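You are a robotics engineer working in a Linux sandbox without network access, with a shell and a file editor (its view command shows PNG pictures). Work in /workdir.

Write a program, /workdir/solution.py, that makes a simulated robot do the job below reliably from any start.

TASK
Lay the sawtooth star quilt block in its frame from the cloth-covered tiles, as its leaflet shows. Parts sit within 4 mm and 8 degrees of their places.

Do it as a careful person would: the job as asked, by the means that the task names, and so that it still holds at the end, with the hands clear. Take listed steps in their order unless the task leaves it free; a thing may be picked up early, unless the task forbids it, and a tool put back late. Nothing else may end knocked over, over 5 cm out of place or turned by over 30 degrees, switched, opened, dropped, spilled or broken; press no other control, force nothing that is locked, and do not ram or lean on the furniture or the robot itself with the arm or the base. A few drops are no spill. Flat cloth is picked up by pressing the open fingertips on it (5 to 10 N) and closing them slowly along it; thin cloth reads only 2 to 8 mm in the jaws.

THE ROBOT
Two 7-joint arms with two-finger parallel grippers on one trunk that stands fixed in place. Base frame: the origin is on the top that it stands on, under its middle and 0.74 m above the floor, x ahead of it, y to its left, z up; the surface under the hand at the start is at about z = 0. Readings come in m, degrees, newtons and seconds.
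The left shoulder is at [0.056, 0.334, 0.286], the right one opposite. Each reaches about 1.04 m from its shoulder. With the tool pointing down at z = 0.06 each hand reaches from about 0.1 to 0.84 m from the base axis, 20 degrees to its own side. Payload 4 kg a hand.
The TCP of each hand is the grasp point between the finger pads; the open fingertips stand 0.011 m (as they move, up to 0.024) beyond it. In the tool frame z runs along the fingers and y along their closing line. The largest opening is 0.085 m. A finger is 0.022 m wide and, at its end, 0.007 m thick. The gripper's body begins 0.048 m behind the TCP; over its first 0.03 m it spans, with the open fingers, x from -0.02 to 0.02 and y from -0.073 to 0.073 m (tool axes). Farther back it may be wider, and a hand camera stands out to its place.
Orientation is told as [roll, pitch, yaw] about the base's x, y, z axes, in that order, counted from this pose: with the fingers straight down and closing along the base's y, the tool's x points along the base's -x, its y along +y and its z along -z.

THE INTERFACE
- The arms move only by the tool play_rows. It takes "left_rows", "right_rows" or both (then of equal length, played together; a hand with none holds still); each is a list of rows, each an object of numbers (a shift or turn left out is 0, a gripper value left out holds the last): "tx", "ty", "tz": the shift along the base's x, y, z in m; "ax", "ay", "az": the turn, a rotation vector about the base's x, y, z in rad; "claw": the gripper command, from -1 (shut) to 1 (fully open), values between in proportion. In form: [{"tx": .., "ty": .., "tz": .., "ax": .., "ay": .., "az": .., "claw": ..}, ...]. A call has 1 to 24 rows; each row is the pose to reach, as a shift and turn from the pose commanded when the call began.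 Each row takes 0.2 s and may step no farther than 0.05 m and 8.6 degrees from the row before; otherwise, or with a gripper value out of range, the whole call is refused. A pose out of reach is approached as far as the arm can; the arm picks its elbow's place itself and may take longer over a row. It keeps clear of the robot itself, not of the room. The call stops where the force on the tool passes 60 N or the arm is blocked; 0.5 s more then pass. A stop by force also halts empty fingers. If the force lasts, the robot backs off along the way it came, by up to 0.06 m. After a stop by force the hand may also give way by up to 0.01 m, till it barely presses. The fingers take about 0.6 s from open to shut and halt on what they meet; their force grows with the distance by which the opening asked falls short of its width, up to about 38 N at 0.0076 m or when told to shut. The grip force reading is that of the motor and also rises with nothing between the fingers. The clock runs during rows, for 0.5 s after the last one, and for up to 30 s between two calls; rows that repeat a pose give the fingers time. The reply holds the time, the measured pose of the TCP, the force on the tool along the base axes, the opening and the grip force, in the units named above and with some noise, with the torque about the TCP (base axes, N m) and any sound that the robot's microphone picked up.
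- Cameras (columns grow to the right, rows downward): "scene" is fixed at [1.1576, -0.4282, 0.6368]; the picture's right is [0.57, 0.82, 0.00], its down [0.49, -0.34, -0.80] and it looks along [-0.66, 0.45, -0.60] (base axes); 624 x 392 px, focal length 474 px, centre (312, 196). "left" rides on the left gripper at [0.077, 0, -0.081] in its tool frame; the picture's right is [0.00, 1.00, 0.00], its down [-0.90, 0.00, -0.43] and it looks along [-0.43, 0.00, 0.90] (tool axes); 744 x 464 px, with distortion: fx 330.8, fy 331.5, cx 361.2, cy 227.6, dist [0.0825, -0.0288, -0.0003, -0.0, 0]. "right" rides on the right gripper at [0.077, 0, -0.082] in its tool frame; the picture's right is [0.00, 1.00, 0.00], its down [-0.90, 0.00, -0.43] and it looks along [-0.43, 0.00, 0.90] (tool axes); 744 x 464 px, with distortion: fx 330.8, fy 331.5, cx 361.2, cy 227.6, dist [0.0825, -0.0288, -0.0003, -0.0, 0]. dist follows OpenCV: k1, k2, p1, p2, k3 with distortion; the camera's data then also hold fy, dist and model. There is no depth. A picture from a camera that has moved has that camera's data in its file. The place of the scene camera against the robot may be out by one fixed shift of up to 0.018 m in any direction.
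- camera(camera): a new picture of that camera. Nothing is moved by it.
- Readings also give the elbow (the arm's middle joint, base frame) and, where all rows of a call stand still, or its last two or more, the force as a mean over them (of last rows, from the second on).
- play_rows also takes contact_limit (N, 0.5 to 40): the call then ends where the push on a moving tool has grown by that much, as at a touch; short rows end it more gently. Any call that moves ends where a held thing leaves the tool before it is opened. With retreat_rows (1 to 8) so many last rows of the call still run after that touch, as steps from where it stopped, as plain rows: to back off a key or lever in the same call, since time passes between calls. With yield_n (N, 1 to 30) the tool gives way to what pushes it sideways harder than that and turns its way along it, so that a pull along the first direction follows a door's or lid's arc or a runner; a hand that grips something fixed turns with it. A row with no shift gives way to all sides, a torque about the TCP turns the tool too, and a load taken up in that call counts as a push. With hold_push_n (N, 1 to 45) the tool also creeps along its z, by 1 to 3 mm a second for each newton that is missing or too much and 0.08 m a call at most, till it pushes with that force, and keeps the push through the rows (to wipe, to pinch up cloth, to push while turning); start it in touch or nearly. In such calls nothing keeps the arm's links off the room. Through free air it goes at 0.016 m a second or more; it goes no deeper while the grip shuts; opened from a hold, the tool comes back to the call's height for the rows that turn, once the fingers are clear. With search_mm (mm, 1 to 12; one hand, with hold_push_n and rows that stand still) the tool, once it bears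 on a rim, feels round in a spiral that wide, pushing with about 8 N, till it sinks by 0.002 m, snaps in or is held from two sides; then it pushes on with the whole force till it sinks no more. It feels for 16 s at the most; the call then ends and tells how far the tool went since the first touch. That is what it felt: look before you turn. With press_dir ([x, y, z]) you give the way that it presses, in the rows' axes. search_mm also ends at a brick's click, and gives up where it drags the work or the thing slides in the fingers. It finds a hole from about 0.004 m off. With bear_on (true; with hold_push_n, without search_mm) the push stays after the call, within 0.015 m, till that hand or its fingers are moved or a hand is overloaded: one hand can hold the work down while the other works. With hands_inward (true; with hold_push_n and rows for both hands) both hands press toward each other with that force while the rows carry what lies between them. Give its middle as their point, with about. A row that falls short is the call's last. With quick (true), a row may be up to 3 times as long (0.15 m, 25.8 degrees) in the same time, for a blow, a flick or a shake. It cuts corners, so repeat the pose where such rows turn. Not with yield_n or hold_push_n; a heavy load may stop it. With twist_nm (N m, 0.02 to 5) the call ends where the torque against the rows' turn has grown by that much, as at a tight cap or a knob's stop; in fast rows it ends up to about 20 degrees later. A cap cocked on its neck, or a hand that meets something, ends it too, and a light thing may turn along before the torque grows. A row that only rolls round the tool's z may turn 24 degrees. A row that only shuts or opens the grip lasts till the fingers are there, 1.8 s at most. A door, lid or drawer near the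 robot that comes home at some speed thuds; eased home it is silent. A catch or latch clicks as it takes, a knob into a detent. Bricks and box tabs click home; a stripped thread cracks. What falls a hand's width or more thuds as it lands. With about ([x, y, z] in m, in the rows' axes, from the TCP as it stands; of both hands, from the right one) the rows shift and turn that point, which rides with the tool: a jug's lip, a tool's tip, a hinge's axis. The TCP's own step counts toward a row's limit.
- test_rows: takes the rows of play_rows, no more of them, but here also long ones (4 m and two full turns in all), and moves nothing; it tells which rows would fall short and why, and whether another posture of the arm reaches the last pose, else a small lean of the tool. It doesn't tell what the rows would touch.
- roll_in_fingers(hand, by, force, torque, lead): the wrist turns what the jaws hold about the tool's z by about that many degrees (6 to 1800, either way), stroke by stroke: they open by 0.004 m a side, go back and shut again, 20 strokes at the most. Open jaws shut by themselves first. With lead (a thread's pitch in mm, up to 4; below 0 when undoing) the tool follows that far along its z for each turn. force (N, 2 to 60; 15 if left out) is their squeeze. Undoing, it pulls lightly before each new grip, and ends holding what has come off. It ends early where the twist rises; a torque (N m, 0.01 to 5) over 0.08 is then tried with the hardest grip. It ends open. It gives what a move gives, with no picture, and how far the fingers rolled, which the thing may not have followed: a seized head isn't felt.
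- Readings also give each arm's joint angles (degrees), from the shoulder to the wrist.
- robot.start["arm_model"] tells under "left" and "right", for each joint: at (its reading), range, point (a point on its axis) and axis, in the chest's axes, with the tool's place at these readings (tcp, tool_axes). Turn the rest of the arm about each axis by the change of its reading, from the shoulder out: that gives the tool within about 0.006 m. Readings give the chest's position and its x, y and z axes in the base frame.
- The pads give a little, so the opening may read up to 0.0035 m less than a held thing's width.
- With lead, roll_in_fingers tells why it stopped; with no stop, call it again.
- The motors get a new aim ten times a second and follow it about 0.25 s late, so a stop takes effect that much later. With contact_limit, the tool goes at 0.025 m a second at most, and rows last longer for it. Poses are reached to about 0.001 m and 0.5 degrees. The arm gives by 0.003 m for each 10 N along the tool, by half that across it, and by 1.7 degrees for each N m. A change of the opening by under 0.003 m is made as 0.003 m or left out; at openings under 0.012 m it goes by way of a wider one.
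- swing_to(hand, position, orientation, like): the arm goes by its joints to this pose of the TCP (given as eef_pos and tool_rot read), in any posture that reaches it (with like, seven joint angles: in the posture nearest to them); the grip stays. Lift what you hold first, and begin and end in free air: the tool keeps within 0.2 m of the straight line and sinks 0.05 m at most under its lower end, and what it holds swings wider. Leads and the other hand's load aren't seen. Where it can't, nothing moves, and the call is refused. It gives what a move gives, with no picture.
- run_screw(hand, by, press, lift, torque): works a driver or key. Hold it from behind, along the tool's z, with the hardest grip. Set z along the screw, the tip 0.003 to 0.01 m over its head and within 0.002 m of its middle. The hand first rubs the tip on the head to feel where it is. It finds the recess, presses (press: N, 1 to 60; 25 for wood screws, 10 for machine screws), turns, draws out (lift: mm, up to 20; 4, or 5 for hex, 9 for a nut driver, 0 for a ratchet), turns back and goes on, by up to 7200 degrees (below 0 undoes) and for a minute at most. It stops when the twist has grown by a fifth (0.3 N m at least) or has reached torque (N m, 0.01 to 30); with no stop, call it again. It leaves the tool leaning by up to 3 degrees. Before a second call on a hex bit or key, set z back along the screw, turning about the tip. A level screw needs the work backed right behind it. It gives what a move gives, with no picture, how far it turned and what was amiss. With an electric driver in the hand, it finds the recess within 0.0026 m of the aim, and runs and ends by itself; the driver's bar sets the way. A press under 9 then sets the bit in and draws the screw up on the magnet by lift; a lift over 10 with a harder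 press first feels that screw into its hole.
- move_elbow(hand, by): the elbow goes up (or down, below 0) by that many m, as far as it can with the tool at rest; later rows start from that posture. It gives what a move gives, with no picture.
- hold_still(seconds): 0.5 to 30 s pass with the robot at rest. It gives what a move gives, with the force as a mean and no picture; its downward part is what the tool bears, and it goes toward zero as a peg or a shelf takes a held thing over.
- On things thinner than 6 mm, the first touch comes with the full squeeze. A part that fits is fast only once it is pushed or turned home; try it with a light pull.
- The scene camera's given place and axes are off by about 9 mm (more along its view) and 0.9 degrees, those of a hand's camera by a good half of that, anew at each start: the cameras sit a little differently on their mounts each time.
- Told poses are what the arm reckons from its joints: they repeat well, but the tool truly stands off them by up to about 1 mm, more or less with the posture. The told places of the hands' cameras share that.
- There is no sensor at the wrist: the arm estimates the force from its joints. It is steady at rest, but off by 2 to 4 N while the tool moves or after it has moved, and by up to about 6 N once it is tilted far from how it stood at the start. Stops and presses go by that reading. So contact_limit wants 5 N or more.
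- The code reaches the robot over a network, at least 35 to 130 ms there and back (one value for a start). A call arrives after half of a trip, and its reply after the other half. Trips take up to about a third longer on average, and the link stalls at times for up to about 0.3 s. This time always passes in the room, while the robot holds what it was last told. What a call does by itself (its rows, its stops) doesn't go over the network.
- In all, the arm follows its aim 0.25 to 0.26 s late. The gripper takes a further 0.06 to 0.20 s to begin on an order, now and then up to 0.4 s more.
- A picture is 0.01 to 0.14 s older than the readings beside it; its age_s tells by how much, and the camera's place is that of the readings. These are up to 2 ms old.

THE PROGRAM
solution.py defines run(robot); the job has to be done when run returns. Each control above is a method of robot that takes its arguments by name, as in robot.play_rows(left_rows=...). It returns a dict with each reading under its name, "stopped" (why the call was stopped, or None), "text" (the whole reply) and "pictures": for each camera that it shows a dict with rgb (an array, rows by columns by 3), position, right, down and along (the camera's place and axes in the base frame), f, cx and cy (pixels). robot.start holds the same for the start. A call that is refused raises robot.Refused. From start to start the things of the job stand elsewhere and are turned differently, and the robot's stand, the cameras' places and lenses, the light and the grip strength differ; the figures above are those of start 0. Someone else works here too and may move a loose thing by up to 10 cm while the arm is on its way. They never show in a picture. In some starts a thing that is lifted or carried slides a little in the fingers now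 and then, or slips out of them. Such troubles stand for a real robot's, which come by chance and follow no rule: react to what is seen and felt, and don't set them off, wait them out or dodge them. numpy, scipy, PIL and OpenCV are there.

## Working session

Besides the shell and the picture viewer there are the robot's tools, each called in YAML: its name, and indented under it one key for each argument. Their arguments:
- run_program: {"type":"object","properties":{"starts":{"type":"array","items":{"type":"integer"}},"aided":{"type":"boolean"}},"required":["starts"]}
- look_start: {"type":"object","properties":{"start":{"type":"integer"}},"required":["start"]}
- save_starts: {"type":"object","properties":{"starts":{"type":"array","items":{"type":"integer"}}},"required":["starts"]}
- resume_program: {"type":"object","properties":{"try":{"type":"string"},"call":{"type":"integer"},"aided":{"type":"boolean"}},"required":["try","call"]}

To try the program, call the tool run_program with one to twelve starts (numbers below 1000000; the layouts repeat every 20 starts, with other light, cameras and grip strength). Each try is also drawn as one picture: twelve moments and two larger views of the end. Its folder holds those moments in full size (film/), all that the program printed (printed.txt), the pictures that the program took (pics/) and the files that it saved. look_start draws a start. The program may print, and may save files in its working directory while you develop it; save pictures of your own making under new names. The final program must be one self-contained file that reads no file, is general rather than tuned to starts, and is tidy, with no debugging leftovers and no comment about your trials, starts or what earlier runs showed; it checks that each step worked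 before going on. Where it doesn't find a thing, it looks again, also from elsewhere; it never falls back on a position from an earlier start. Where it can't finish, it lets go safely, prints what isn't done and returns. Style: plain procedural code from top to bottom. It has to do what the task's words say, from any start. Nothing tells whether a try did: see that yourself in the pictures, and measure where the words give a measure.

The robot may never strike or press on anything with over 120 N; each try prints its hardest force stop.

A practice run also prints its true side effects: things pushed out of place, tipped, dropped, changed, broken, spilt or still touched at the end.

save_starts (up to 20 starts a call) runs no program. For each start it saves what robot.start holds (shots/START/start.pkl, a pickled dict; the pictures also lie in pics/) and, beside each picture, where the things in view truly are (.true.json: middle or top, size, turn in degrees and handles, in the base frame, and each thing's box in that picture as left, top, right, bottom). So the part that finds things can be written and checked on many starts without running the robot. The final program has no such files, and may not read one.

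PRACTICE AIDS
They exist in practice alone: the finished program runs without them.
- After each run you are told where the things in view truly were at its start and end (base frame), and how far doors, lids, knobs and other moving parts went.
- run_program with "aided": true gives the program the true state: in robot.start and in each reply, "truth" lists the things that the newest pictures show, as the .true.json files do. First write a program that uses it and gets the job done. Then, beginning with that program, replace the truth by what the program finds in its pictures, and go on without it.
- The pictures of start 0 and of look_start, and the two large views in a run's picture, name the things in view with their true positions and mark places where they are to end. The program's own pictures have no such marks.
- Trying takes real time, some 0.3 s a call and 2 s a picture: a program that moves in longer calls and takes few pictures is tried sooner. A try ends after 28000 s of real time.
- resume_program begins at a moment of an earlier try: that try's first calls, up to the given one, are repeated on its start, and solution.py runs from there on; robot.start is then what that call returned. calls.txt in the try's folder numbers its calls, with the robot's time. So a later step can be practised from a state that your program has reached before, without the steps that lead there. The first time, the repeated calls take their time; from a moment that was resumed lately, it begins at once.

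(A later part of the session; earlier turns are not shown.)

```bash
cd /workdir; ls runs/002_start0 runs/002_start0/pics; cut -c1-700 runs/002_start0/printed.txt | grep -v '^left_' | head -120; cat runs/002_start0/calls.txt | cut -c1-150 | head -20
```

```text
runs/002_start0:
calls.txt
film
film.png
pics
printed.txt
solution.py
x_big.png
x_frame.png
x_leaf.png
x_leaf1.png
x_leaf2.png
x_shots.pkl
x_small.png
x_small2.png
x_small3.png

runs/002_start0/pics:
000_left.json
000_left.png
000_right.json
000_right.png
000_scene.json
000_scene.png
006_right.json
006_right.png
008_right.json
008_right.png
011_right.json
011_right.png
014_right.json
014_right.png
017_right.json
017_right.png
020_right.json
020_right.png
025_right.json
025_right.png
029_right.json
029_right.png
time: 1.2
right_eef_pos: [0.453, -0.0779, 0.3397]
right_tool_rot: [0.0, 0.1, 0.0]
right_contact_force: [0.4, 0.0, 0.0]
right_torque: [-0.01, 0.07, 0.06]
right_width: 0.0851
right_gripper_force: 0.1
right_joint angles: [20.7, 22.7, -18.5, 73.2, 7.0, 85.2, 141.4]
right_elbow: [0.212, -0.2781, 0.6751]
left joints allow a turn about the tool's z of: [60.0, -330.0]
chest position: [0.0, 0.0, 0.2857]
chest axes: [[1.0, 0.0, 0.0], [0.0, 1.0, 0.0], [0.0, 0.0, 1.0]] [] dict_keys(['stopped', 'text', 'time', 'left_eef_pos', 'left_tool_rot', 'left_contact_force', 'left_torque', 'left_width', 'left_gripper_force', 'left_joint angles', 'left_elbow', 'right_eef_pos', 'right_tool_rot', 'right_contact_force', 'right_torque', 'right_width', 'right_gripper_force', 'right_joint angles', 'right_elbow', "left joints allow a turn about the tool's z of", 'chest position', 'chest axes', 'truth', 'pictures'])
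time: 6.2
right_eef_pos: [0.5336, -0.0197, 0.271]
right_tool_rot: [-0.2, -0.2, 68.1]
right_contact_force: [-1.0, -0.3, 1.0]
right_torque: [0.05, -0.26, 0.02]
right_width: 0.0851
right_gripper_force: 0.2
right_joint angles: [8.6, 70.9, -111.3, 59.2, 83.4, 117.4, 175.1]
right_elbow: [0.4529, -0.2849, 0.429]
right hand out of reach, approached as far as the arm can: row 10 (row 10: joint 6, 7 at its end (1 is at the shoulder); short by 0.012 m and 7.0 degrees)
right joints allow a turn about the tool's z of: [360.0, 0.0]
chest position: [0.0, 0.0, 0.2857]
chest axes: [[1.0, 0.0, 0.0], [0.0, 1.0, 0.0], [0.0, 0.0, 1.0]]
time: 7.8
right_eef_pos: [0.5335, 0.0313, 0.2214]
right_tool_rot: [14.5, -32.3, 63.8]
right_contact_force: [2.3, -1.5, 3.0]
right_torque: [-0.2, 0.26, 0.42]
right_width: 0.0851
right_gripper_force: 0.1
right_joint angles: [-9.2, 86.4, -118.7, 85.0, 81.5, 84.5, 169.4]
right_elbow: [0.4722, -0.4121, 0.3182]
right joints allow a turn about the tool's z of: [360.0, 0.0]
chest position: [0.0, 0.0, 0.2857]
chest axes: [[1.0, 0.0, 0.0], [0.0, 1.0, 0.0], [0.0, 0.0, 1.0]]
leaf taken
leaf1 taken
leaf2 taken
frame taken
big taken
small taken
time: 25.2
right_eef_pos: [0.233, 0.0232, 0.0907]
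right_tool_rot: [0.1, 0.0, -21.7]
right_contact_force: [0.0, -0.8, 1.5]
right_mean force: [-0.1, -0.83, 1.5]
right_torque: [-0.14, 0.01, -0.01]
right_width: 0.03
right_gripper_force: 0.1
right_joint angles: [19.0, 63.0, -82.6, 112.6, 67.1, 73.7, 31.8]
right_elbow: [0.415, -0.219, 0.483]
right joints allow a turn about the tool's z of: [320.0, -150.0]
chest position: [0.0, 0.0, 0.2857]
chest axes: [[1.0, 0.0, 0.0], [0.0, 1.0, 0.0], [0.0, 0.0, 1.0]]
small2 taken
time: 27.8
right_eef_pos: [0.233, 0.0232, 0.0906]
right_tool_rot: [0.1, 0.0, -21.7]
right_contact_force: [-0.1, -0.9, 1.5]
right_mean force: [-0.1, -0.86, 1.49]
right_torque: [-0.13, 0.0, -0.02]
right_width: 0.0
right_gripper_force: 30.6
right_joint angles: [19.0, 63.0, -82.6, 112.6, 67.1, 73.7, 31.8]
right_elbow: [0.415, -0.219, 0.483]
right joints allow a turn about the tool's z of: [320.0, -150.0]
chest position: [0.0, 0.0, 0.2857]
chest axes: [[1.0, 0.0, 0.0], [0.0, 1.0, 0.0], [0.0, 0.0, 1.0]]
small3 taken
[{'name': 'block frame', 'centre': [0.54, 0.035, 0.016], 'size': [0.185, 0.185, 0.015], 'yaw': 0.0, 'tilt': 0, 'foot_top_z': [0.008, 0.023]}, {'name': 'large square tile', 'centre': [0.715, 0.09, 0.021], 'size': [0.075, 0.075, 0.026], 'yaw': 6.0, 'tilt': 0, 'foot_top_z': [0.008, 0.034]}, {'name': 'small square tile', 'centre': [0.265, 0.119, 0.021], 'size': [0.037, 0.037, 0.026], 'yaw': 36.0, 'tilt': 0, 'foot_top_z': [0.008, 0.034]}, {'name': 'large triangle tile', 'centre': [0.715, -0.012, 0.021], 'size': [0.074, 0.037, 0.026], 'yaw': -6.0, 'tilt': 0, 'foot_top_z': [0.008, 0.034]}, {'name': 'small triangle tile', 'centre': [0.081, 0.178, 0.017], 'size': [0.037, 0.037, 0.026], 'yaw': 177.0, 
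0.95 0.06 right right hand would fall short: row 1, 2 (row 1: joint 4 at its end (1 is at the shoulder); short by 0.165 m and 0.0 degrees; no clear posture reaches the last pose from here) ['stopped', 'text', 'right hand would fall short', 'truth', 'pictures']
0.95 0.06 left left hand would fall short: row 1, 2 (row 1: joint 6 at its end (1 is at the shoulder); short by 0.375 m and 0.0 degrees; no clear posture reaches the last pose from here) ['stopped', 'text', 'left hand would fall short', 'truth', 'pictures']
0.94 0.15 right right hand would fall short: row 1, 2 (row 1: joint 4 at its end (1 is at the shoulder); short by 0.198 m and 0.0 degrees; no clear posture reaches the last pose from here) ['stopped', 'text', 'right hand would fall short', 'truth', 'pictures']
0.94 0.15 left left hand would fall short: row 1, 2 (row 1: joint 6 at its end (1 is at the shoulder); short by 0.339 m and 0.0 degrees; no clear posture reaches the last pose from here) ['stopped', 'text', 'left hand would fall short', 'truth', 'pictures']
0.88 0.2 right right hand would fall short: row 1, 2 (row 1: joint 4 at its end (1 is at the shoulder); short by 0.169 m and 0.0 degrees; no clear posture reaches the last pose from here) ['stopped', 'text', 'right hand would fall short', 'truth', 'pictures']
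0.88 0.2 left left hand would fall short: row 1, 2 (row 1: joint 6, 7 at its end (1 is at the shoulder); short by 0.264 m and 0.0 degrees; no clear posture reaches the last pose from here; it does with the tool turned by [0.0, -30.0, 0.0] degrees about the base axes) ['stopped', 'text', 'left hand would fall short', 'truth', 'pictures']
0.05 0.08 right right hand would fall short: row 1, 2 (row 1: the arm would meet the robot's body; short by 0.088 m and 0.0 degrees; no clear posture reaches the last pose from here; it does with the tool turned by [-14.0, 6.0, 0.0] degrees about the base axes) ['stopped', 'text', 'right hand would fall short', 'truth', 'pictures']
0.05 0.08 left left hand would fall short: row 2 (row 2: the arm would meet the robot's body; short by 0.021 m and 0.0 degrees; no clear posture reaches the last pose from here) ['stopped', 'text', 'left hand would fall short', 'truth', 'pictures']
0.08 0.178 right every row is in reach ['stopped', 'text', 'every row is in reach', 'truth', 'pictures']
0.08 0.178 left left hand would fall short: row 2 (row 2: joint 4 at its end (1 is at the shoulder); short by 0.117 m and 0.0 degrees; no clear posture reaches the last pose from here; it does with the tool turned by [15.0, 0.0, 0.0] degrees about the base axes) ['stopped', 'text', 'left hand would fall short', 'truth', 'pictures']
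0.1 0 right right hand would fall short: row 1, 2 (row 1: the arm would meet the robot's body; short by 0.074 m and 0.0 degrees; no clear posture reaches the last pose from here) ['stopped', 'text', 'right hand would fall short', 'truth', 'pictures']
0.1 0 left left hand would fall short: row 2 (row 2: the arm would meet the robot's body; short by 0.019 m and 0.0 degrees; no clear posture reaches the last pose from here; it does with the tool turned by [-15.0, 0.0, 0.0] degrees about the base axes) ['stopped', 'text', 'left hand would fall short', 'truth', 'pictures']
0.75 0.1 right every row is in reach ['stopped', 'text', 'every row is in reach', 'truth', 'pictures']
0.75 0.1 left left hand would fall short: row 1, 2 (row 1: joint 6 at its end (1 is at the shoulder); short by 0.163 m and 0.0 degrees; another posture of the arm reaches the last pose) ['stopped', 'text', 'left hand would fall short', 'truth', 'pictures']
1 1.2 s play_rows
2 3.1 s play_rows
3 6.2 s play_rows
4 7.8 s play_rows
5 7.9 s camera
6 9.8 s play_rows
7 9.8 s camera
8 12.2 s play_rows
9 12.3 s camera
10 13.9 s play_rows
11 16.8 s play_rows
12 16.9 s camera
13 18.4 s play_rows
14 18.5 s camera
15 21.6 s play_rows
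16 22.4 s play_rows
17 22.4 s camera
18 23.7 s play_rows
19 24.5 s play_rows
20 25.2 s play_rows
```

```bash
cd /workdir; cat > mont.py <<'EOF'
import sys,cv2,numpy as np
def mont(files,out,cols=2,scale=1.0):
    ims=[cv2.imread(f) if isinstance(f,str) else f for f in files]
    h=max(i.shape[0] for i in ims); w=max(i.shape[1] for i in ims)
    ims=[cv2.copyMakeBorder(i,0,h-i.shape[0],0,w-i.shape[1],cv2.BORDER_CONSTANT) for i in ims]
    while len(ims)%cols: ims.append(np.zeros_like(ims[0]))
    m=np.vstack([np.hstack(ims[i:i+cols]) for i in range(0,len(ims),cols)])
    if scale!=1: m=cv2.resize(m,None,fx=scale,fy=scale,interpolation=cv2.INTER_CUBIC if scale>1 else cv2.INTER_AREA)
    cv2.imwrite(out,m)
if __name__=='__main__':
    mont(sys.argv[4:],sys.argv[1],int(sys.argv[2]),float(sys.argv[3]))
EOF
cd runs/002_start0; python3 ../../mont.py ../../v/a.png 2 1 x_leaf.png x_leaf1.png x_leaf2.png x_frame.png x_big.png x_small2.png
```

```text
(no output)
```

View /workdir/v/a.png

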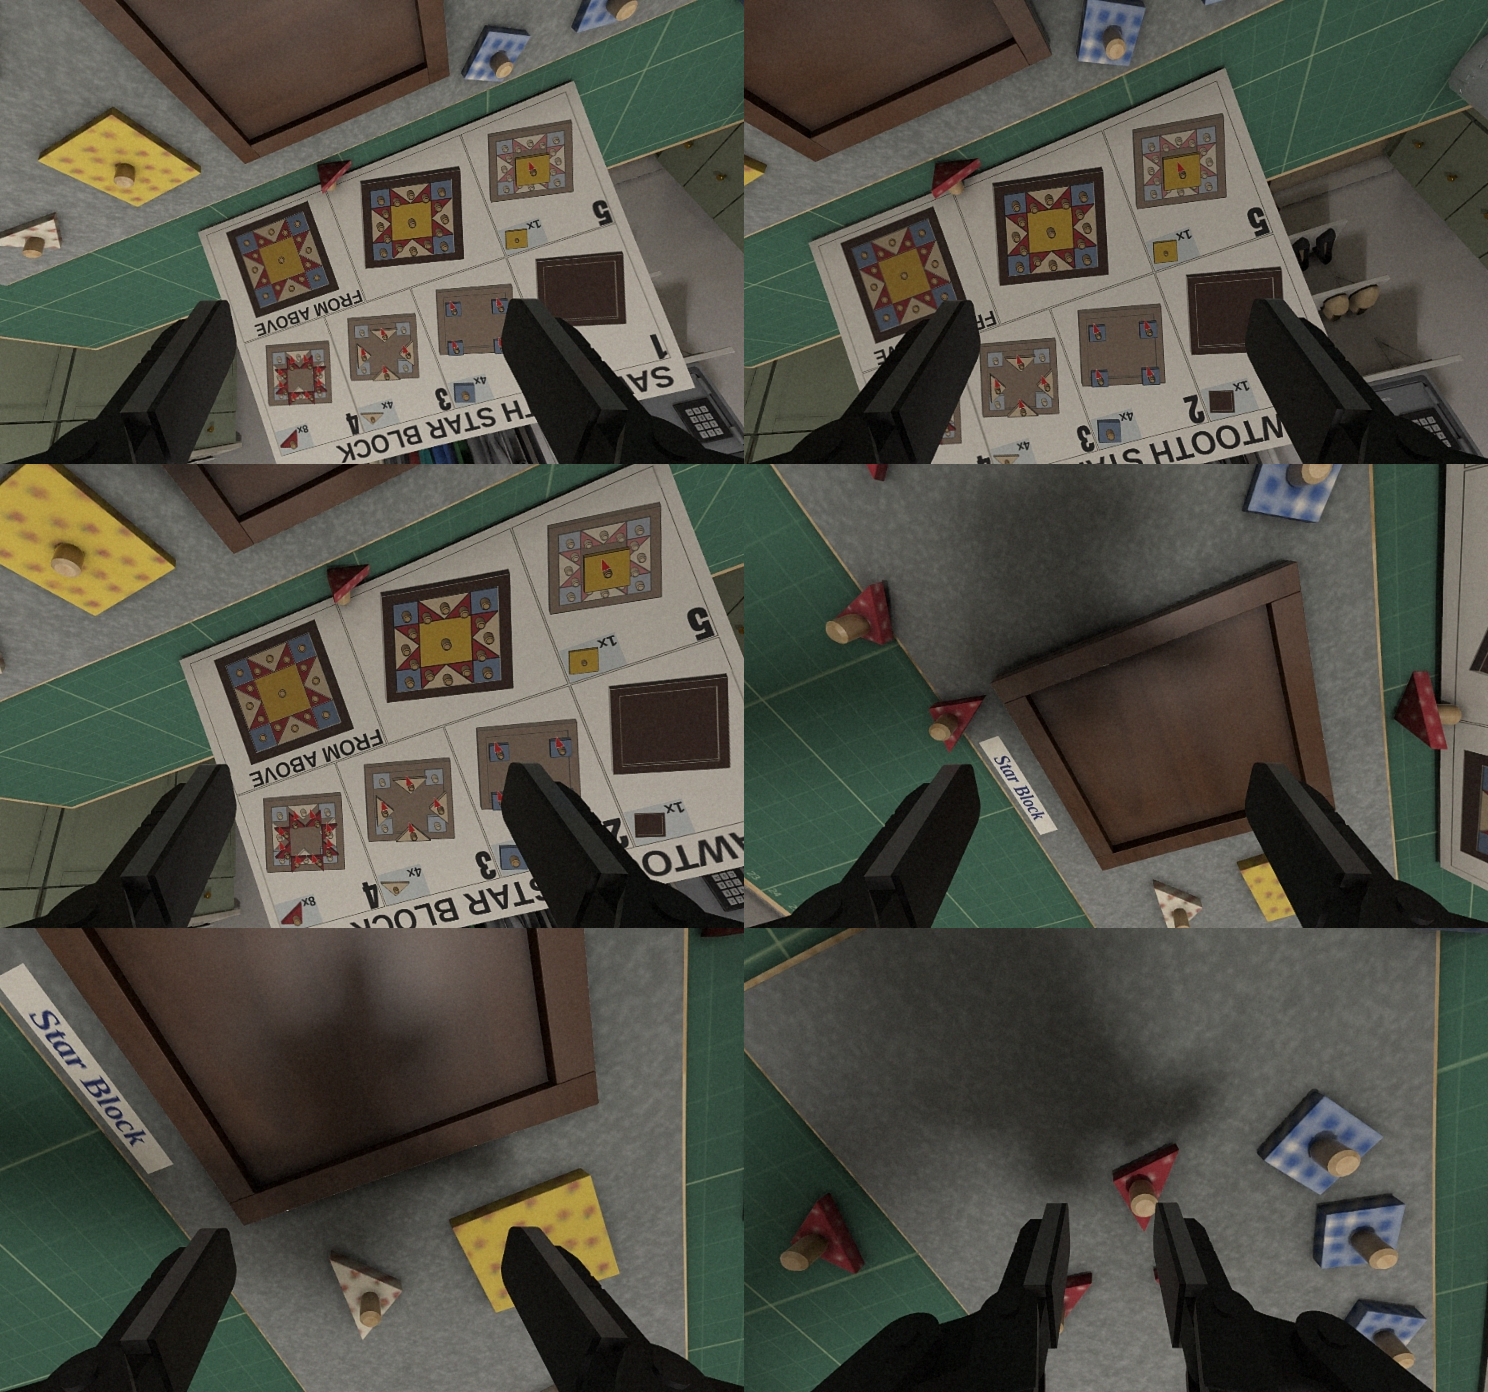

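View /workdir/runs/002_start0/film.png

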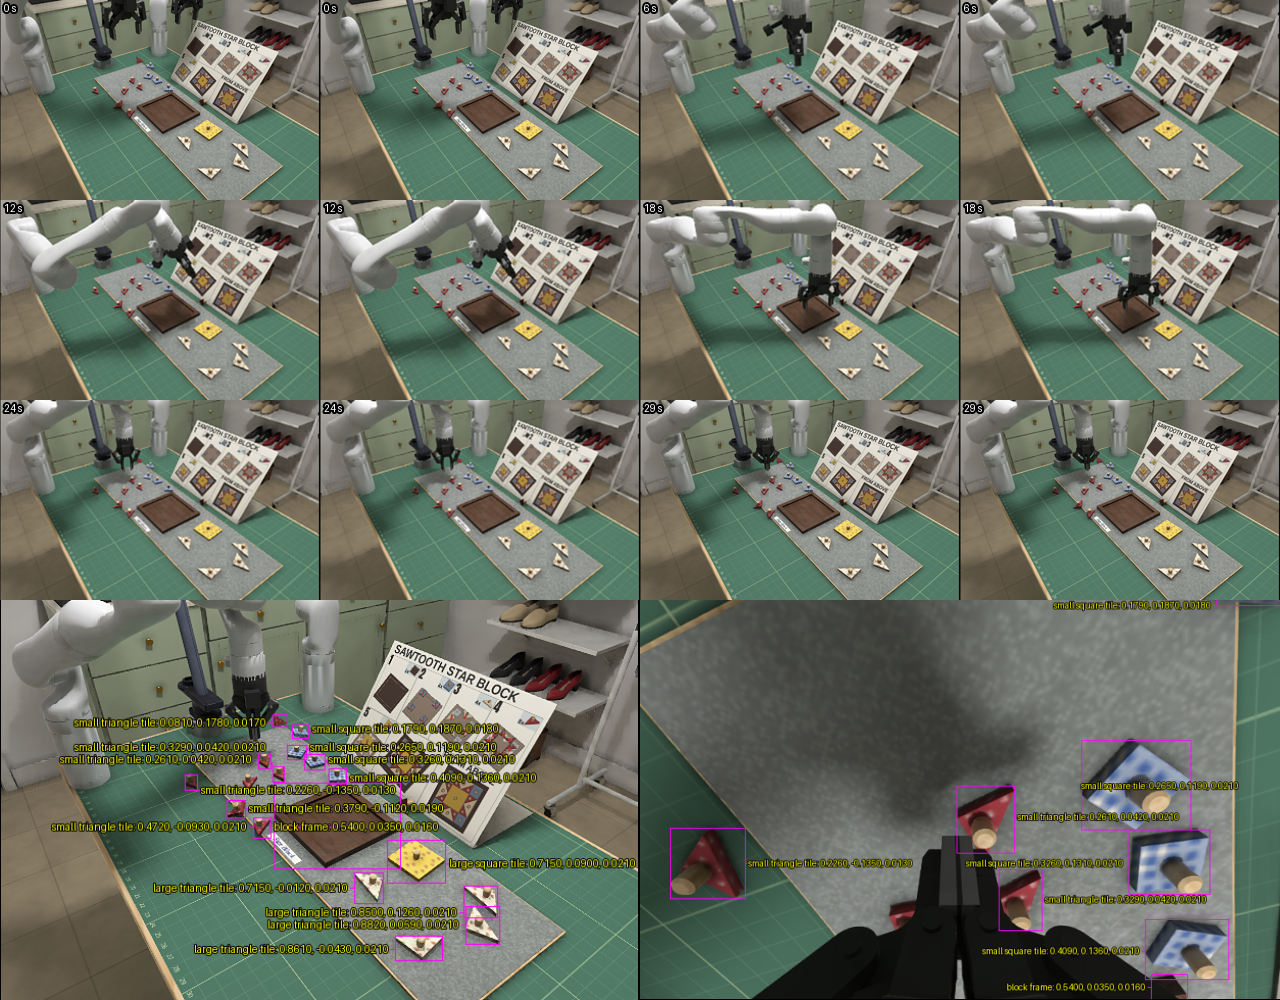

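```bash
cd /workdir; python3 -c "
import cv2,numpy as np
from mont import mont
a=cv2.imread('runs/002_start0/x_leaf2.png')
M=cv2.getRotationMatrix2D((290,230),180-21,4.5); M[:,2]+=np.array([400,400])-np.array([290,230])
b=cv2.warpAffine(a,M,(800,800),flags=cv2.INTER_CUBIC)
c=cv2.imread('runs/002_start0/x_small2.png')[140:360,350:680]
c=cv2.resize(c,None,fx=3,fy=3,interpolation=cv2.INTER_CUBIC)
g=lambda i:np.clip(i*1.5,0,255).astype(np.uint8)
mont([g(b),g(c)],'v/a.png')
"
```

```text
(no output)
```

View /workdir/v/a.png

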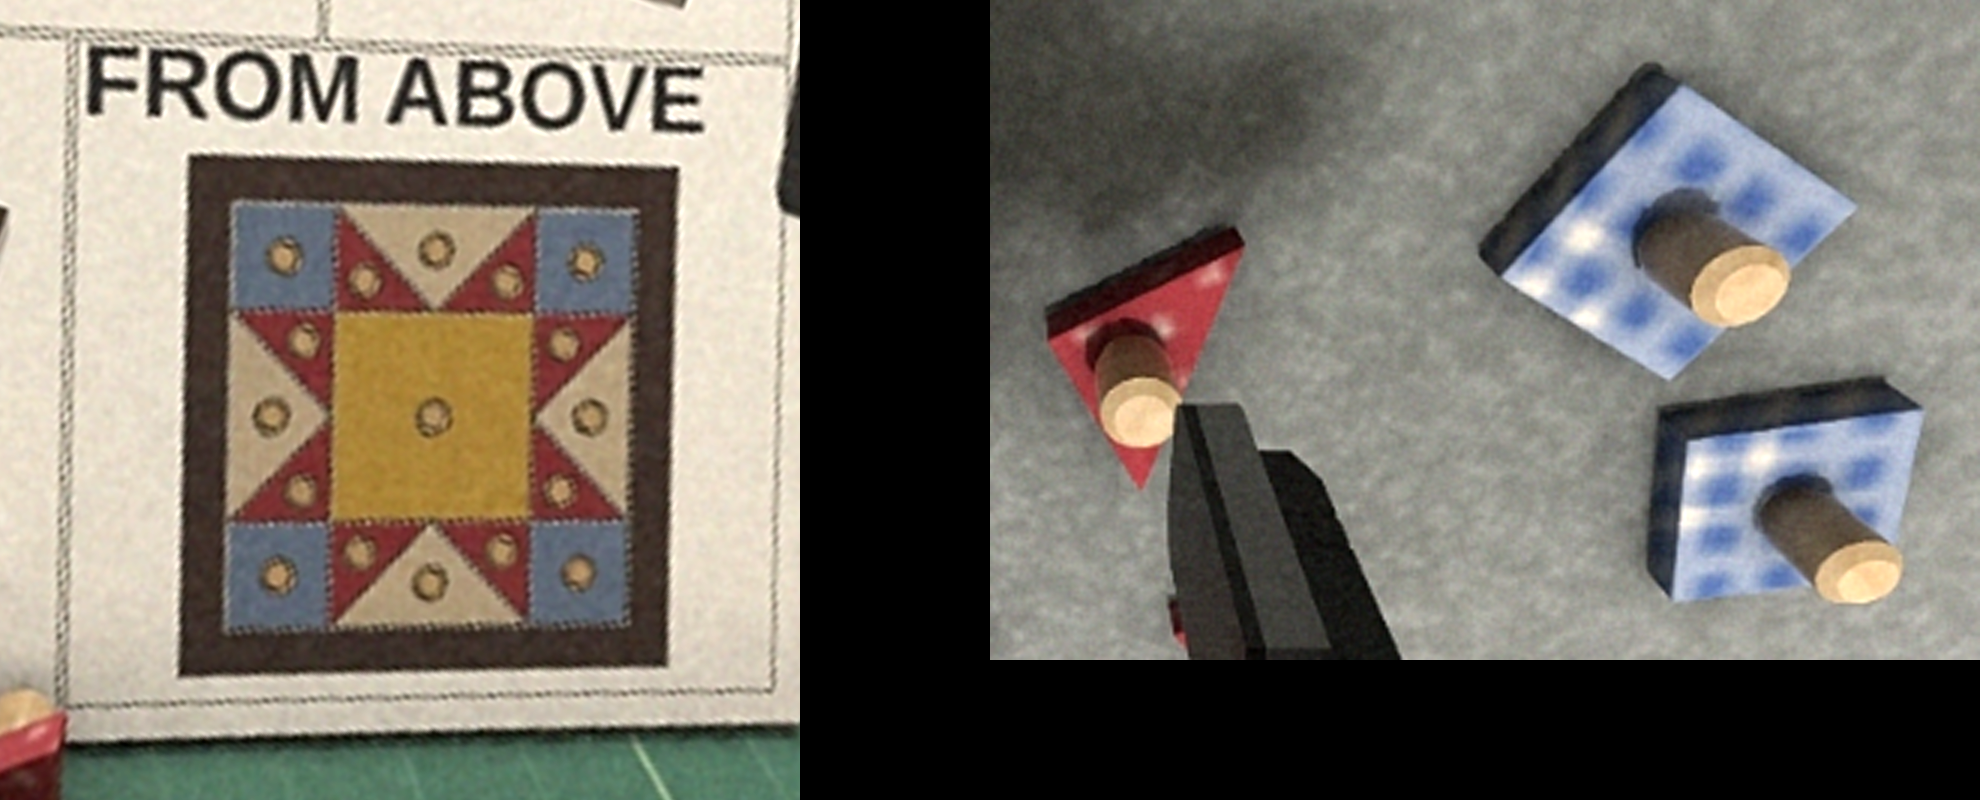

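```bash
cd /workdir; cat > t1.py <<'EOF'
import pickle,numpy as np
from scipy.spatial.transform import Rotation as Rot
np.set_printoptions(precision=4,suppress=True)
for st in (0,7):
  s=pickle.load(open(f'shots/{st}/start.pkl','rb'))
  for h in ('right','left'):
    m=s['arm_model'][h]
    P=np.array(m['point']);A=np.array(m['axis']);q0=np.radians(m['at'])
    R=np.eye(3);t=np.zeros(3)
    print(h)
    for i in range(7):
        print(i+1,R@P[i]+t+s['chest position'],R@A[i])
        r=Rot.from_rotvec(A[i]/np.linalg.norm(A[i])*-q0[i]).as_matrix()
        t=R@(P[i]-r@P[i])+t; R=R@r
    print(R@m['tcp']+t+s['chest position']); print(R@np.array(m['tool_axes']).T)
EOF
python3 t1.py; python3 -c "
import pickle,numpy as np
s=pickle.load(open('runs/002_start0/x_shots.pkl','rb'))
print(s[0][1].keys(), s[0][1]['pictures']['right'].keys())"
```

```text
right
1 [ 0.06   -0.33    0.1574] [0. 0. 1.]
2 [ 0.06   -0.3353  0.2857] [-0.  1.  0.]
3 [ 0.0599 -0.3417  0.4961] [ 0.0001  0.     -1.    ]
4 [ 0.06   -0.3354  0.7065] [-0.  1.  0.]
5 [ 0.06   -0.329   0.9149] [ 0.  0. -1.]
6 [ 0.0599 -0.3288  1.0208] [-0.0001  1.      0.    ]
7 [ 0.0598 -0.3286  1.1883] [ 0.0002  0.     -1.    ]
[ 0.0598 -0.3286  1.3303]
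[[-1.      0.0001 -0.0002]
 [-0.0001 -1.     -0.    ]
 [-0.0003 -0.      1.    ]]
left
1 [0.06   0.33   0.1574] [ 0.  0. -1.]
2 [0.0599 0.3354 0.2857] [0.0001 1.     0.    ]
3 [0.06   0.3418 0.4961] [ 0.0001 -0.      1.    ]
4 [0.06   0.3354 0.7065] [0.0001 1.     0.    ]
5 [0.0601 0.329  0.9149] [ 0.0001 -0.      0.9999]
6 [0.0601 0.3288 1.0208] [ 0.0002  1.     -0.    ]
7 [0.06   0.3287 1.1883] [0.0001 0.     1.    ]
[0.06   0.3286 1.3303]
[[-1.     -0.0001  0.0001]
 [ 0.0001 -1.      0.    ]
 [ 0.0001  0.      1.    ]]
right
1 [ 0.0601 -0.33    0.1575] [0. 0. 1.]
2 [ 0.0601 -0.3354  0.2858] [0.0001 1.     0.    ]
3 [ 0.0601 -0.3417  0.4962] [ 0.  0. -1.]
4 [ 0.0601 -0.3353  0.7066] [0.0001 1.     0.    ]
5 [ 0.06  -0.329  0.915] [ 0.0001 -0.0001 -1.    ]
6 [ 0.06   -0.3288  1.0209] [ 0.  1. -0.]
7 [ 0.06   -0.3286  1.1884] [ 0.0001 -0.     -1.    ]
[ 0.0599 -0.3285  1.3304]
[[-1.     -0.     -0.0001]
 [ 0.     -1.      0.    ]
 [-0.0001  0.      1.    ]]
left
1 [0.0601 0.33   0.1575] [ 0.  0. -1.]
2 [0.0601 0.3354 0.2858] [-0.  1.  0.]
3 [0.0601 0.3417 0.4962] [0.0001 0.0001 1.    ]
4 [0.0601 0.3354 0.7066] [-0.      1.     -0.0001]
5 [0.0601 0.329  0.9151] [-0.      0.      0.9999]
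6 [0.0601 0.3287 1.021 ] [-0.0001  1.     -0.    ]
7 [0.0601 0.3286 1.1885] [-0.0001  0.      1.    ]
[0.06   0.3286 1.3305]
[[-1.      0.0001 -0.0001]
 [-0.0001 -1.      0.    ]
 [-0.0001  0.      1.    ]]
dict_keys(['stopped', 'text', 'taken', 'truth', 'pictures']) dict_keys(['position', 'right', 'down', 'along', 'f', 'cx', 'cy', 'fy', 'dist', 'model', 'age_s', 'rgb'])
```

```bash
cd /workdir; cat > base.py <<'EOF'
import numpy as np, cv2, pickle, time
from scipy.spatial.transform import Rotation as Rot
np.set_printoptions(precision=4,suppress=True,linewidth=160)
DOWN=np.diag([1.,-1.,-1.])
def rv(v): return Rot.from_rotvec(v).as_matrix()
def rz(a): return rv([0,0,a])
def tool(yaw,lean=0,az=None):
    az=np.radians(yaw if az is None else az)
    return rv(np.radians(lean)*np.array([np.sin(az),-np.cos(az),0]))@rz(np.radians(yaw))@DOWN
def split(R):
    z=-R[:,2]; ax=np.cross([0,0,1],z); s=np.linalg.norm(ax)
    t=ax*(np.arctan2(s,z[2])/s if s>1e-9 else 0)
    x=rv(-t)@R[:,0]
    return t,np.arctan2(x[1],x[0])
def ik(h,p,R):
    sg=1 if h=='right' else -1
    d=p-0.3095*R[:,2]-np.array([0.06,-0.33*sg,0.2857]); a,b=0.4208,0.3143
    c=(d@d-a*a-b*b)/(2*a*b); q4=np.arccos(np.clip(c,-1,1))
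    q1=np.arctan2(d[1],d[0]); q2=np.arctan2(np.hypot(d[0],d[1]),d[2])-np.arctan2(b*np.sin(q4),a+b*np.cos(q4))
    M=(rz(q1)@rv([0,q2+q4,0])).T@R@np.diag([-1,-1,1.])
    return np.degrees([sg*q1,q2,0,q4,-sg*np.arctan2(M[1,2],M[0,2]),np.arccos(M[2,2]),-sg*np.arctan2(M[2,1],-M[2,0])])
S={}
def pose(h='right'):
    r=S['last']; return np.array(r[h+'_eef_pos']),Rot.from_euler('xyz',r[h+'_tool_rot'],degrees=True).as_matrix()@np.diag([-1.,1,-1])
def go(p,R=None,h='right',w=None,step=0.04,hold=0,**kw):
    p0,R0=pose(h); p=np.array(p,float); R=R0 if R is None else R
    t0,y0=split(R0); t1,y1=split(R)
    dy=(y1-y0+np.pi)%(2*np.pi)-np.pi
    want=np.radians(ik(h,p,R)[6]-S['last'][h+'_joint angles'][6])*(1 if h=='right' else -1)
    dy+=2*np.pi*np.round((want-dy)/(2*np.pi))
    n=int(max(1,np.ceil(max(np.linalg.norm(p-p0)/step,np.degrees(abs(dy)+np.linalg.norm(t1-t0))/7.5))))
    P=[(p0+(p-p0)*f,rv(t0+(t1-t0)*f)@rz(y0+dy*f)@DOWN) for f in np.arange(1,n+1)/n]+[(p,R)]*hold
    while P:
        p0,R0=pose(h); rows=[]
        for a,b in P[:20]:
            r=dict(zip(['tx','ty','tz','ax','ay','az'],map(float,np.r_[a-p0,Rot.from_matrix(b@R0.T).as_rotvec()])))
            if w is not None: r['claw']=float(w/0.085*2-1)
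            rows.append(r)
        P=P[20:]
        S['last']=r=S['robot'].play_rows(**{h+'_rows':rows},**kw)
        ex=[l for l in r['text'].split('\n') if ':' in l and not l.startswith(('left_','right_','time','chest')) and 'allow' not in l]
        if ex or r['stopped']: print('   !!',r['stopped'],ex)
    a,b=pose(h)
    print('go',h,p,'err',(a-p)*1e3,np.round(np.degrees(Rot.from_matrix(b@R.T).magnitude()),2),r[h+'_joint angles'],'ik',np.round(ik(h,p,R)),'w',r[h+'_width'],r[h+'_gripper_force'],r[h+'_contact_force'])
    return r
shots=[]
def shot(tag,h='right'):
    r=S['robot'].camera(camera=h); pic=dict(r['pictures'][h]); pic['tag']=tag; pic['tool']=pose('right'); pic['tooll']=pose('left'); pic['width']=S['last']['right_width']; pic['truth']=r.get('truth'); shots.append(pic)
    return pic
EOF
cat base.py > solution.py; cat >> solution.py <<'EOF'
def run(robot):
    S['robot']=robot; S['last']=robot.start
    t0=time.time()
    p,R=pose('left'); go([p[0],p[1],0.40],h='left')
    print(robot.swing_to(hand='left',position=[0.2,0.62,0.38],orientation=[0,0,-120],like=list(ik('left',np.array([0.2,0.62,0.38]),tool(60))))['text'])
    S['last']=robot.hold_still(seconds=0.5)
    F=np.array([0.54,0.035,0])
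    go([0.5,-0.05,0.2],tool(30),w=0.085)
    for yaw in (-90,-20,45,140):
        R=tool(yaw); go(F+[0,0,0.13],R); shot(f'frame{yaw}')
    for x,y,yaw,lean in [(0.25,-0.1,30,0),(0.25,0.08,30,0),(0.3,0.0,-60,0),(0.42,-0.15,-60,0),(0.45,0.05,-60,0),(0.7,0.0,0,20),(0.8,0.0,25,35),(0.78,-0.05,-30,35)]:
        go([x,y,0.17],tool(yaw,lean,25)); shot(f'survey{x},{y}')
    go([0.45,0,0.15],tool(20))
    T=robot.start['truth']
    t=[t for t in T if t['name']=='small triangle tile' and t['tilt']==0 and t['centre'][2]>0.02 and 0.25<t['centre'][0]<0.42][-1]
    print(t)
    c=np.array(t['centre']); a=np.radians(t['yaw'])
    for yaw in (-80,20,120):
        go([c[0],c[1],0.075],tool(yaw)); shot(f'tile{yaw}')
    go([0.35,0.0,0.25],tool(90),w=0.014,hold=3)
    go([0.25,0.4,0.40],tool(60),h='left')
    go([0.30,0.17,0.30],tool(90,50,-80),h='left'); shot('gripA','left')
    go([0.35,0.0,0.25],tool(0),w=0.014,hold=3); shot('gripB','left'); shot('w14')
    go([0.35,0.0,0.25],tool(0),w=0.03,hold=3); shot('gripC','left'); shot('w30')
    print(time.time()-t0)
    pickle.dump(shots,open('x_shots.pkl','wb'))
EOF
```

```text
(no output)
```

run_program:
  starts: [0]
  aided: true

```text
start 0: the program ran to its end; ended at 75 s after 45 calls; force stops 0; side effects: none; picture: runs/003_start0/film.png
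truly, at the start (base frame, m): block frame middle [0.54, 0.035, 0.016], turned 0.0 degrees; large square tile middle [0.715, 0.09, 0.021], turned 6.0 degrees; small square tile middle [0.265, 0.119, 0.021], turned 36.0 degrees; large triangle tile middle [0.715, -0.012, 0.021], turned -6.0 degrees; small triangle tile middle [0.081, 0.178, 0.017], turned 177.0 degrees; small triangle tile middle [0.226, -0.135, 0.013], turned 27.0 degrees; small square tile middle [0.179, 0.187, 0.018], turned -22.0 degrees; large triangle tile middle [0.861, -0.043, 0.021], turned -126.0 degrees; small triangle tile middle [0.261, 0.042, 0.021], turned 7.0 degrees; small triangle tile middle [0.472, -0.093, 0.021], turned -12.0 degrees; small square tile middle [0.326, 0.131, 0.021], turned -11.0 degrees; large triangle tile middle [0.882, 0.059, 0.021], turned 161.0 degrees; small triangle tile middle [0.329, 0.042, 0.021], turned 14.0 degrees; small triangle tile middle [0.379, -0.112, 0.019], turned 146.0 degrees; small square tile middle [0.409, 0.136, 0.021], turned 148.0 degrees; large triangle tile middle [0.85, 0.126, 0.021], turned -3.0 degrees
truly, at the end (base frame, m): block frame middle [0.54, 0.035, 0.016], turned 0.0 degrees; large square tile middle [0.715, 0.09, 0.021], turned 6.0 degrees; small square tile middle [0.265, 0.119, 0.021], turned 36.0 degrees; large triangle tile middle [0.715, -0.012, 0.021], turned -6.0 degrees; small triangle tile middle [0.081, 0.178, 0.017], turned 177.0 degrees; small triangle tile middle [0.226, -0.135, 0.013], turned 27.0 degrees; small square tile middle [0.179, 0.187, 0.018], turned -22.0 degrees; large triangle tile middle [0.861, -0.043, 0.021], turned -126.0 degrees; small triangle tile middle [0.261, 0.042, 0.021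], turned 7.0 degrees; small triangle tile middle [0.472, -0.093, 0.021], turned -12.0 degrees; small square tile middle [0.326, 0.131, 0.021], turned -11.0 degrees; large triangle tile middle [0.882, 0.059, 0.021], turned 161.0 degrees; small triangle tile middle [0.329, 0.042, 0.021], turned 14.0 degrees; small triangle tile middle [0.379, -0.112, 0.019], turned 146.0 degrees; small square tile middle [0.409, 0.136, 0.021], turned 148.0 degrees; large triangle tile middle [0.85, 0.126, 0.021], turned -3.0 degrees
ht [ 0.42 -0.15  0.17] err [ 0.3 -1.3 -0.5] 0.14 [51.8, 24.2, 35.0, 107.7, -17.0, 53.4, -69.0] ik [ 27.  22.   0. 107.  -0.  51. -87.] w 0.0851 0.0 [0.4, 0.1, 1.6]
go right [0.45 0.05 0.17] err [0.7 0.  0. ] 0.25 [61.0, 40.6, 30.7, 77.9, -20.9, 67.3, -88.5] ik [  44.   38.    0.   77.   -0.   64. -104.] w 0.0851 0.1 [0.0, -1.0, -0.9]
go right [0.7  0.   0.17] err [-1.4  1.1  0.7] 0.14 [34.4, 48.9, 15.1, 60.6, -13.8, 51.9, -19.8] ik [ 28.  49.   0.  60.   1.  51. -28.] w 0.0851 0.0 [2.4, -0.9, 0.2]
go right [0.8  0.   0.17] err [ 0.6 -0.3 -0.1] 0.19 [26.2, 53.8, 6.2, 56.9, -9.7, 34.9, 7.3] ik [24. 54.  0. 57. -1. 34.  2.] w 0.0851 0.0 [2.6, -0.6, 1.1]
go right [ 0.78 -0.05  0.17] err [-0.5 -0.4 -0.5] 0.27 [26.9, 48.5, 14.1, 69.2, -27.1, 30.0, -31.1] ik [ 20.  48.   0.  68.  -6.  28. -46.] w 0.0851 0.0 [2.9, -0.1, 2.8]
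go right [0.45 0.   0.15] err [ 0.2  0.2 -0.7] 0.2 [46.9, 35.7, 10.9, 87.2, -7.4, 57.6, -14.1] ik [ 40.  36.   0.  87.  -0.  58. -20.] w 0.0851 0.1 [1.0, -0.2, 1.7]
{'name': 'small triangle tile', 'centre': [0.329, 0.042, 0.021], 'size': [0.037, 0.037, 0.026], 'yaw': 14.0, 'tilt': 0, 'foot_top_z': [0.008, 0.034]}
go right [0.329 0.042 0.075] err [ 1.2 -0.5  0. ] 0.1 [76.8, 40.5, 35.3, 103.0, -31.0, 46.4, -106.0] ik [  54.   37.    0.  102.   -0.   41. -134.] w 0.0851 0.0 [0.4, -0.8, 1.2]
go right [0.329 0.042 0.075] err [-0.7  0.5  0.2] 0.37 [59.8, 37.1, 8.4, 102.0, -7.3, 41.7, -27.3] ik [ 54.  37.   0. 102.  -0.  41. -34.] w 0.0851 0.0 [-0.4, -0.6, 1.6]
go right [0.329 0.042 0.075] err [-0.5 -0.7  0.3] 0.17 [40.7, 38.9, -20.0, 101.8, 18.6, 42.4, 49.4] ik [ 54.  37.   0. 102.  -0.  41.  66.] w 0.0851 0.0 [0.3, 0.0, 0.4]
go right [0.35 0.   0.25] err [ 0.2  0.3 -0.2] 0.14 [37.4, 21.8, -15.7, 91.2, 6.2, 67.9, 35.7] ik [49. 21.  0. 92. -0. 68. 41.] w 0.0137 0.1 [0.2, -0.1, 1.4]
go left [0.25 0.4  0.4 ] err [0.2 0.7 0.1] 0.1 [-50.2, -16.1, -19.0, 101.5, -5.2, 93.8, -28.5] ik [-20. -15.   0. 102.   0.  93. -40.] w 0.0851 0.2 [-1.1, 0.8, 0.1]
go left [0.3  0.17 0.3 ] err [ 0.2 -0.4 -0.1] 0.2 [-47.2, -3.1, -25.2, 133.8, -52.8, 73.0, -40.2] ik [-20.  -3.   0. 135. -53.  71. -41.] w 0.0851 0.1 [-0.8, -0.4, 2.5]
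go right [0.35 0.   0.25] err [0.1 0.6 0.3] 0.17 [50.1, 20.7, 2.2, 91.7, -0.9, 67.7, -47.7] ik [ 49.  21.   0.  92.  -0.  68. -49.] w 0.0137 0.1 [-0.3, -1.8, 1.7]
go right [0.35 0.   0.25] err [ 0.3 -0.9  0.4] 0.17 [49.9, 20.6, 2.2, 91.8, -0.9, 67.6, -47.6] ik [ 49.  21.   0.  92.  -0.  68. -49.] w 0.0296 0.0 [0.8, -0.9, 1.3]
111.14654278755188
```

```bash
cd /workdir; head -40 runs/003_start0/printed.txt | cut -c1-200 | grep -v '^right_\|^chest'; python3 -c "
import pickle,cv2,numpy as np
from mont import mont
s=pickle.load(open('runs/003_start0/x_shots.pkl','rb'))
print([p['tag'] for p in s])
mont([p['rgb'][...,::-1] for p in s[:12]],'v/a.png',3,0.75)
mont([np.clip(p['rgb'][...,::-1]*1.5,0,255).astype(np.uint8) for p in s[12:]],'v/b.png',3,0.85)
"
```

```text
go left [0.3965 0.2333 0.4   ] err [-0.5 -0.2  0.3] 0.14 [-42.8, 27.0, -93.5, 82.8, 27.3, 97.8, 132.9] ik [ 16.   5.   0.  84.   0.  91. 164.] w 0.0851 0.1 [-0.7, 0.0, 0.4]
time: 8.3
left_eef_pos: [0.1997, 0.6203, 0.3803]
left_tool_rot: [-0.1, 0.0, -120.0]
left_contact_force: [-1.0, -0.8, 0.7]
left_torque: [0.33, -0.12, -0.06]
left_width: 0.0851
left_gripper_force: 0.0
left_joint angles: [-69.0, 1.3, -4.7, 91.8, 0.2, 87.0, 4.3]
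left_elbow: [0.058, 0.3399, 0.707]
go right [ 0.5  -0.05  0.2 ] err [ 0.   0.6 -0.9] 0.37 [41.0, 34.1, 14.4, 80.2, -8.5, 67.0, 4.1] ik [32. 34.  0. 80. -0. 66. -2.] w 0.0851 0.1 [-0.6, -0.9, 1.3]
go right [0.54  0.035 0.13 ] err [ 0.  -0.3  1. ] 0.36 [55.5, 52.5, 40.4, 65.9, -32.3, 72.5, -107.0] ik [  37.   48.    0.   65.   -0.   66. -127.] w 0.0851 0.0 [-1.0, -1.0, 1.7]
go right [0.54  0.035 0.13 ] err [ 0.  -0.1  0.1] 0.1 [48.9, 49.8, 25.3, 65.6, -20.4, 68.9, -44.3] ik [ 37.  48.   0.  65.  -0.  66. -57.] w 0.0851 0.1 [0.3, -0.2, 1.5]
go right [0.54  0.035 0.13 ] err [ 0.2 -0.1 -0.4] 0.41 [42.0, 48.5, 10.5, 65.3, -8.7, 66.9, 13.8] ik [37. 48.  0. 65. -0. 66.  8.] w 0.0851 0.0 [0.8, 0.7, 1.1]
go right [0.54  0.035 0.13 ] err [ 0.1 -0.6  0. ] 0.25 [31.0, 49.3, -13.3, 64.8, 11.2, 67.1, 95.7] ik [ 37.  48.   0.  65.  -0.  66. 103.] w 0.0851 0.2 [1.1, -0.9, 1.2]
go right [ 0.25 -0.1   0.17] err [-0.6 -0.1  0.5] 0.74 [59.1, 9.6, 9.7, 125.0, -1.8, 45.1, -18.7] ik [ 50.  10.   0. 124.  -0.  45. -20.] w 0.0851 0.0 [1.0, -0.4, -0.4]
go right [0.25 0.08 0.17] err [ 1.  -0.1  0.1] 0.3 [69.9, 27.5, 7.5, 97.4, -4.5, 55.5, -30.5] ik [ 65.  27.   0.  97.  -0.  55. -35.] w 0.0851 0.1 [0.2, -1.7, 0.9]
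go right [0.3  0.   0.17] err [-0.6  1.4  0. ] 0.41 [77.0, 24.1, 31.7, 106.8, -15.9, 53.1, -97.8] ik [  54.   23.    0.  106.   -0.   52. -114.] w 0.0851 0.1 [-0.1, -0.9, 0.0]
go right [ 0.42 -0.15  0.17] err [ 0.3 -1.3 -0.5] 0.14 [51.8, 24.2, 35.0, 107.7, -17.0, 53.4, -69.0] ik [ 27.  22.   0. 107.  -0.  51. -87.] w 0.0851 0.0 [0.4, 0.1, 1.6]
go right [0.45 0.05 0.17] err [0.7 0.  0. ] 0.25 [61.0, 40.6, 30.7, 77.9, -20.9, 67.3, -88.5] ik [  44.   38.    0.   77.   -0.   64. -104.] w 0.0851 0.1 [0.0, -1.0, -0.9]
go right [0.7  0.   0.17] err [-1.4  1.1  0.7] 0.14 [34.4, 48.9, 15.1, 60.6, -13.8, 51.9, -19.8] ik [ 28.  49.   0.  60.   1.  51. -28.] w 0.0851 0.0 [2.4, -0.9, 0.2]
go right [0.8  0.   0.17] err [ 0.6 -0.3 -0.1] 0.19 [26.2, 53.8, 6.2, 56.9, -9.7, 34.9, 7.3] ik [24. 54.  0. 57. -1. 34.  2.] w 0.0851 0.0 [2.6, -0.6, 1.1]
go right [ 0.78 -0.05  0.17] err [-0.5 -0.4 -0.5] 0.27 [26.9, 48.5, 14.1, 69.2, -27.1, 30.0, -31.1] ik [ 20.  48.   0.  68.  -6.  28. -46.] w 0.0851 0.0 [2.9, -0.1, 2.8]
go right [0.45 0.   0.15] err [ 0.2  0.2 -0.7] 0.2 [46.9, 35.7, 10.9, 87.2, -7.4, 57.6, -14.1] ik [ 40.  36.   0.  87.  -0.  58. -20.] w 0.0851 0.1 [1.0, -0.2, 1.7]
{'name': 'small triangle tile', 'centre': [0.329, 0.042, 0.021], 'size': [0.037, 0.037, 0.026], 'yaw': 14.0, 'tilt': 0, 'foot_top_z': [0.008, 0.034]}
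go right [0.329 0.042 0.075] err [ 1.2 -0.5  0. ] 0.1 [76.8, 40.5, 35.3, 103.0, -31.0, 46.4, -106.0] ik [  54.   37.    0.  102.   -0.   41. -134.] w 0.0851 0.0 [0.4, -0.8, 1.2]
go right [0.329 0.042 0.075] err [-0.7  0.5  0.2] 0.37 [59.8, 37.1, 8.4, 102.0, -7.3, 41.7, -27.3] ik [ 54.  37.   0. 102.  -0.  41. -34.] w 0.0851 0.0 [-0.4, -0.6, 1.6]
go right [0.329 0.042 0.075] err [-0.5 -0.7  0.3] 0.17 [40.7, 38.9, -20.0, 101.8, 18.6, 42.4, 49.4] ik [ 54.  37.   0. 102.  -0.  41.  66.] w 0.0851 0.0 [0.3, 0.0, 0.4]
go right [0.35 0.   0.25] err [ 0.2  0.3 -0.2] 0.14 [37.4, 21.8, -15.7, 91.2, 6.2, 67.9, 35.7] ik [49. 21.  0. 92. -0. 68. 41.] w 0.0137 0.1 [0.2, -0.1, 1.4]
go left [0.25 0.4  0.4 ] err [0.2 0.7 0.1] 0.1 [-50.2, -16.1, -19.0, 101.5, -5.2, 93.8, -28.5] ik [-20. -15.   0. 102.   0.  93. -40.] w 0.0851 0.2 [-1.1, 0.8, 0.1]
['frame-90', 'frame-20', 'frame45', 'frame140', 'survey0.25,-0.1', 'survey0.25,0.08', 'survey0.3,0.0', 'survey0.42,-0.15', 'survey0.45,0.05', 'survey0.7,0.0', 'survey0.8,0.0', 'survey0.78,-0.05', 'tile-80', 'tile20', 'tile120', 'gripA', 'gripB', 'w14', 'gripC', 'w30']
```

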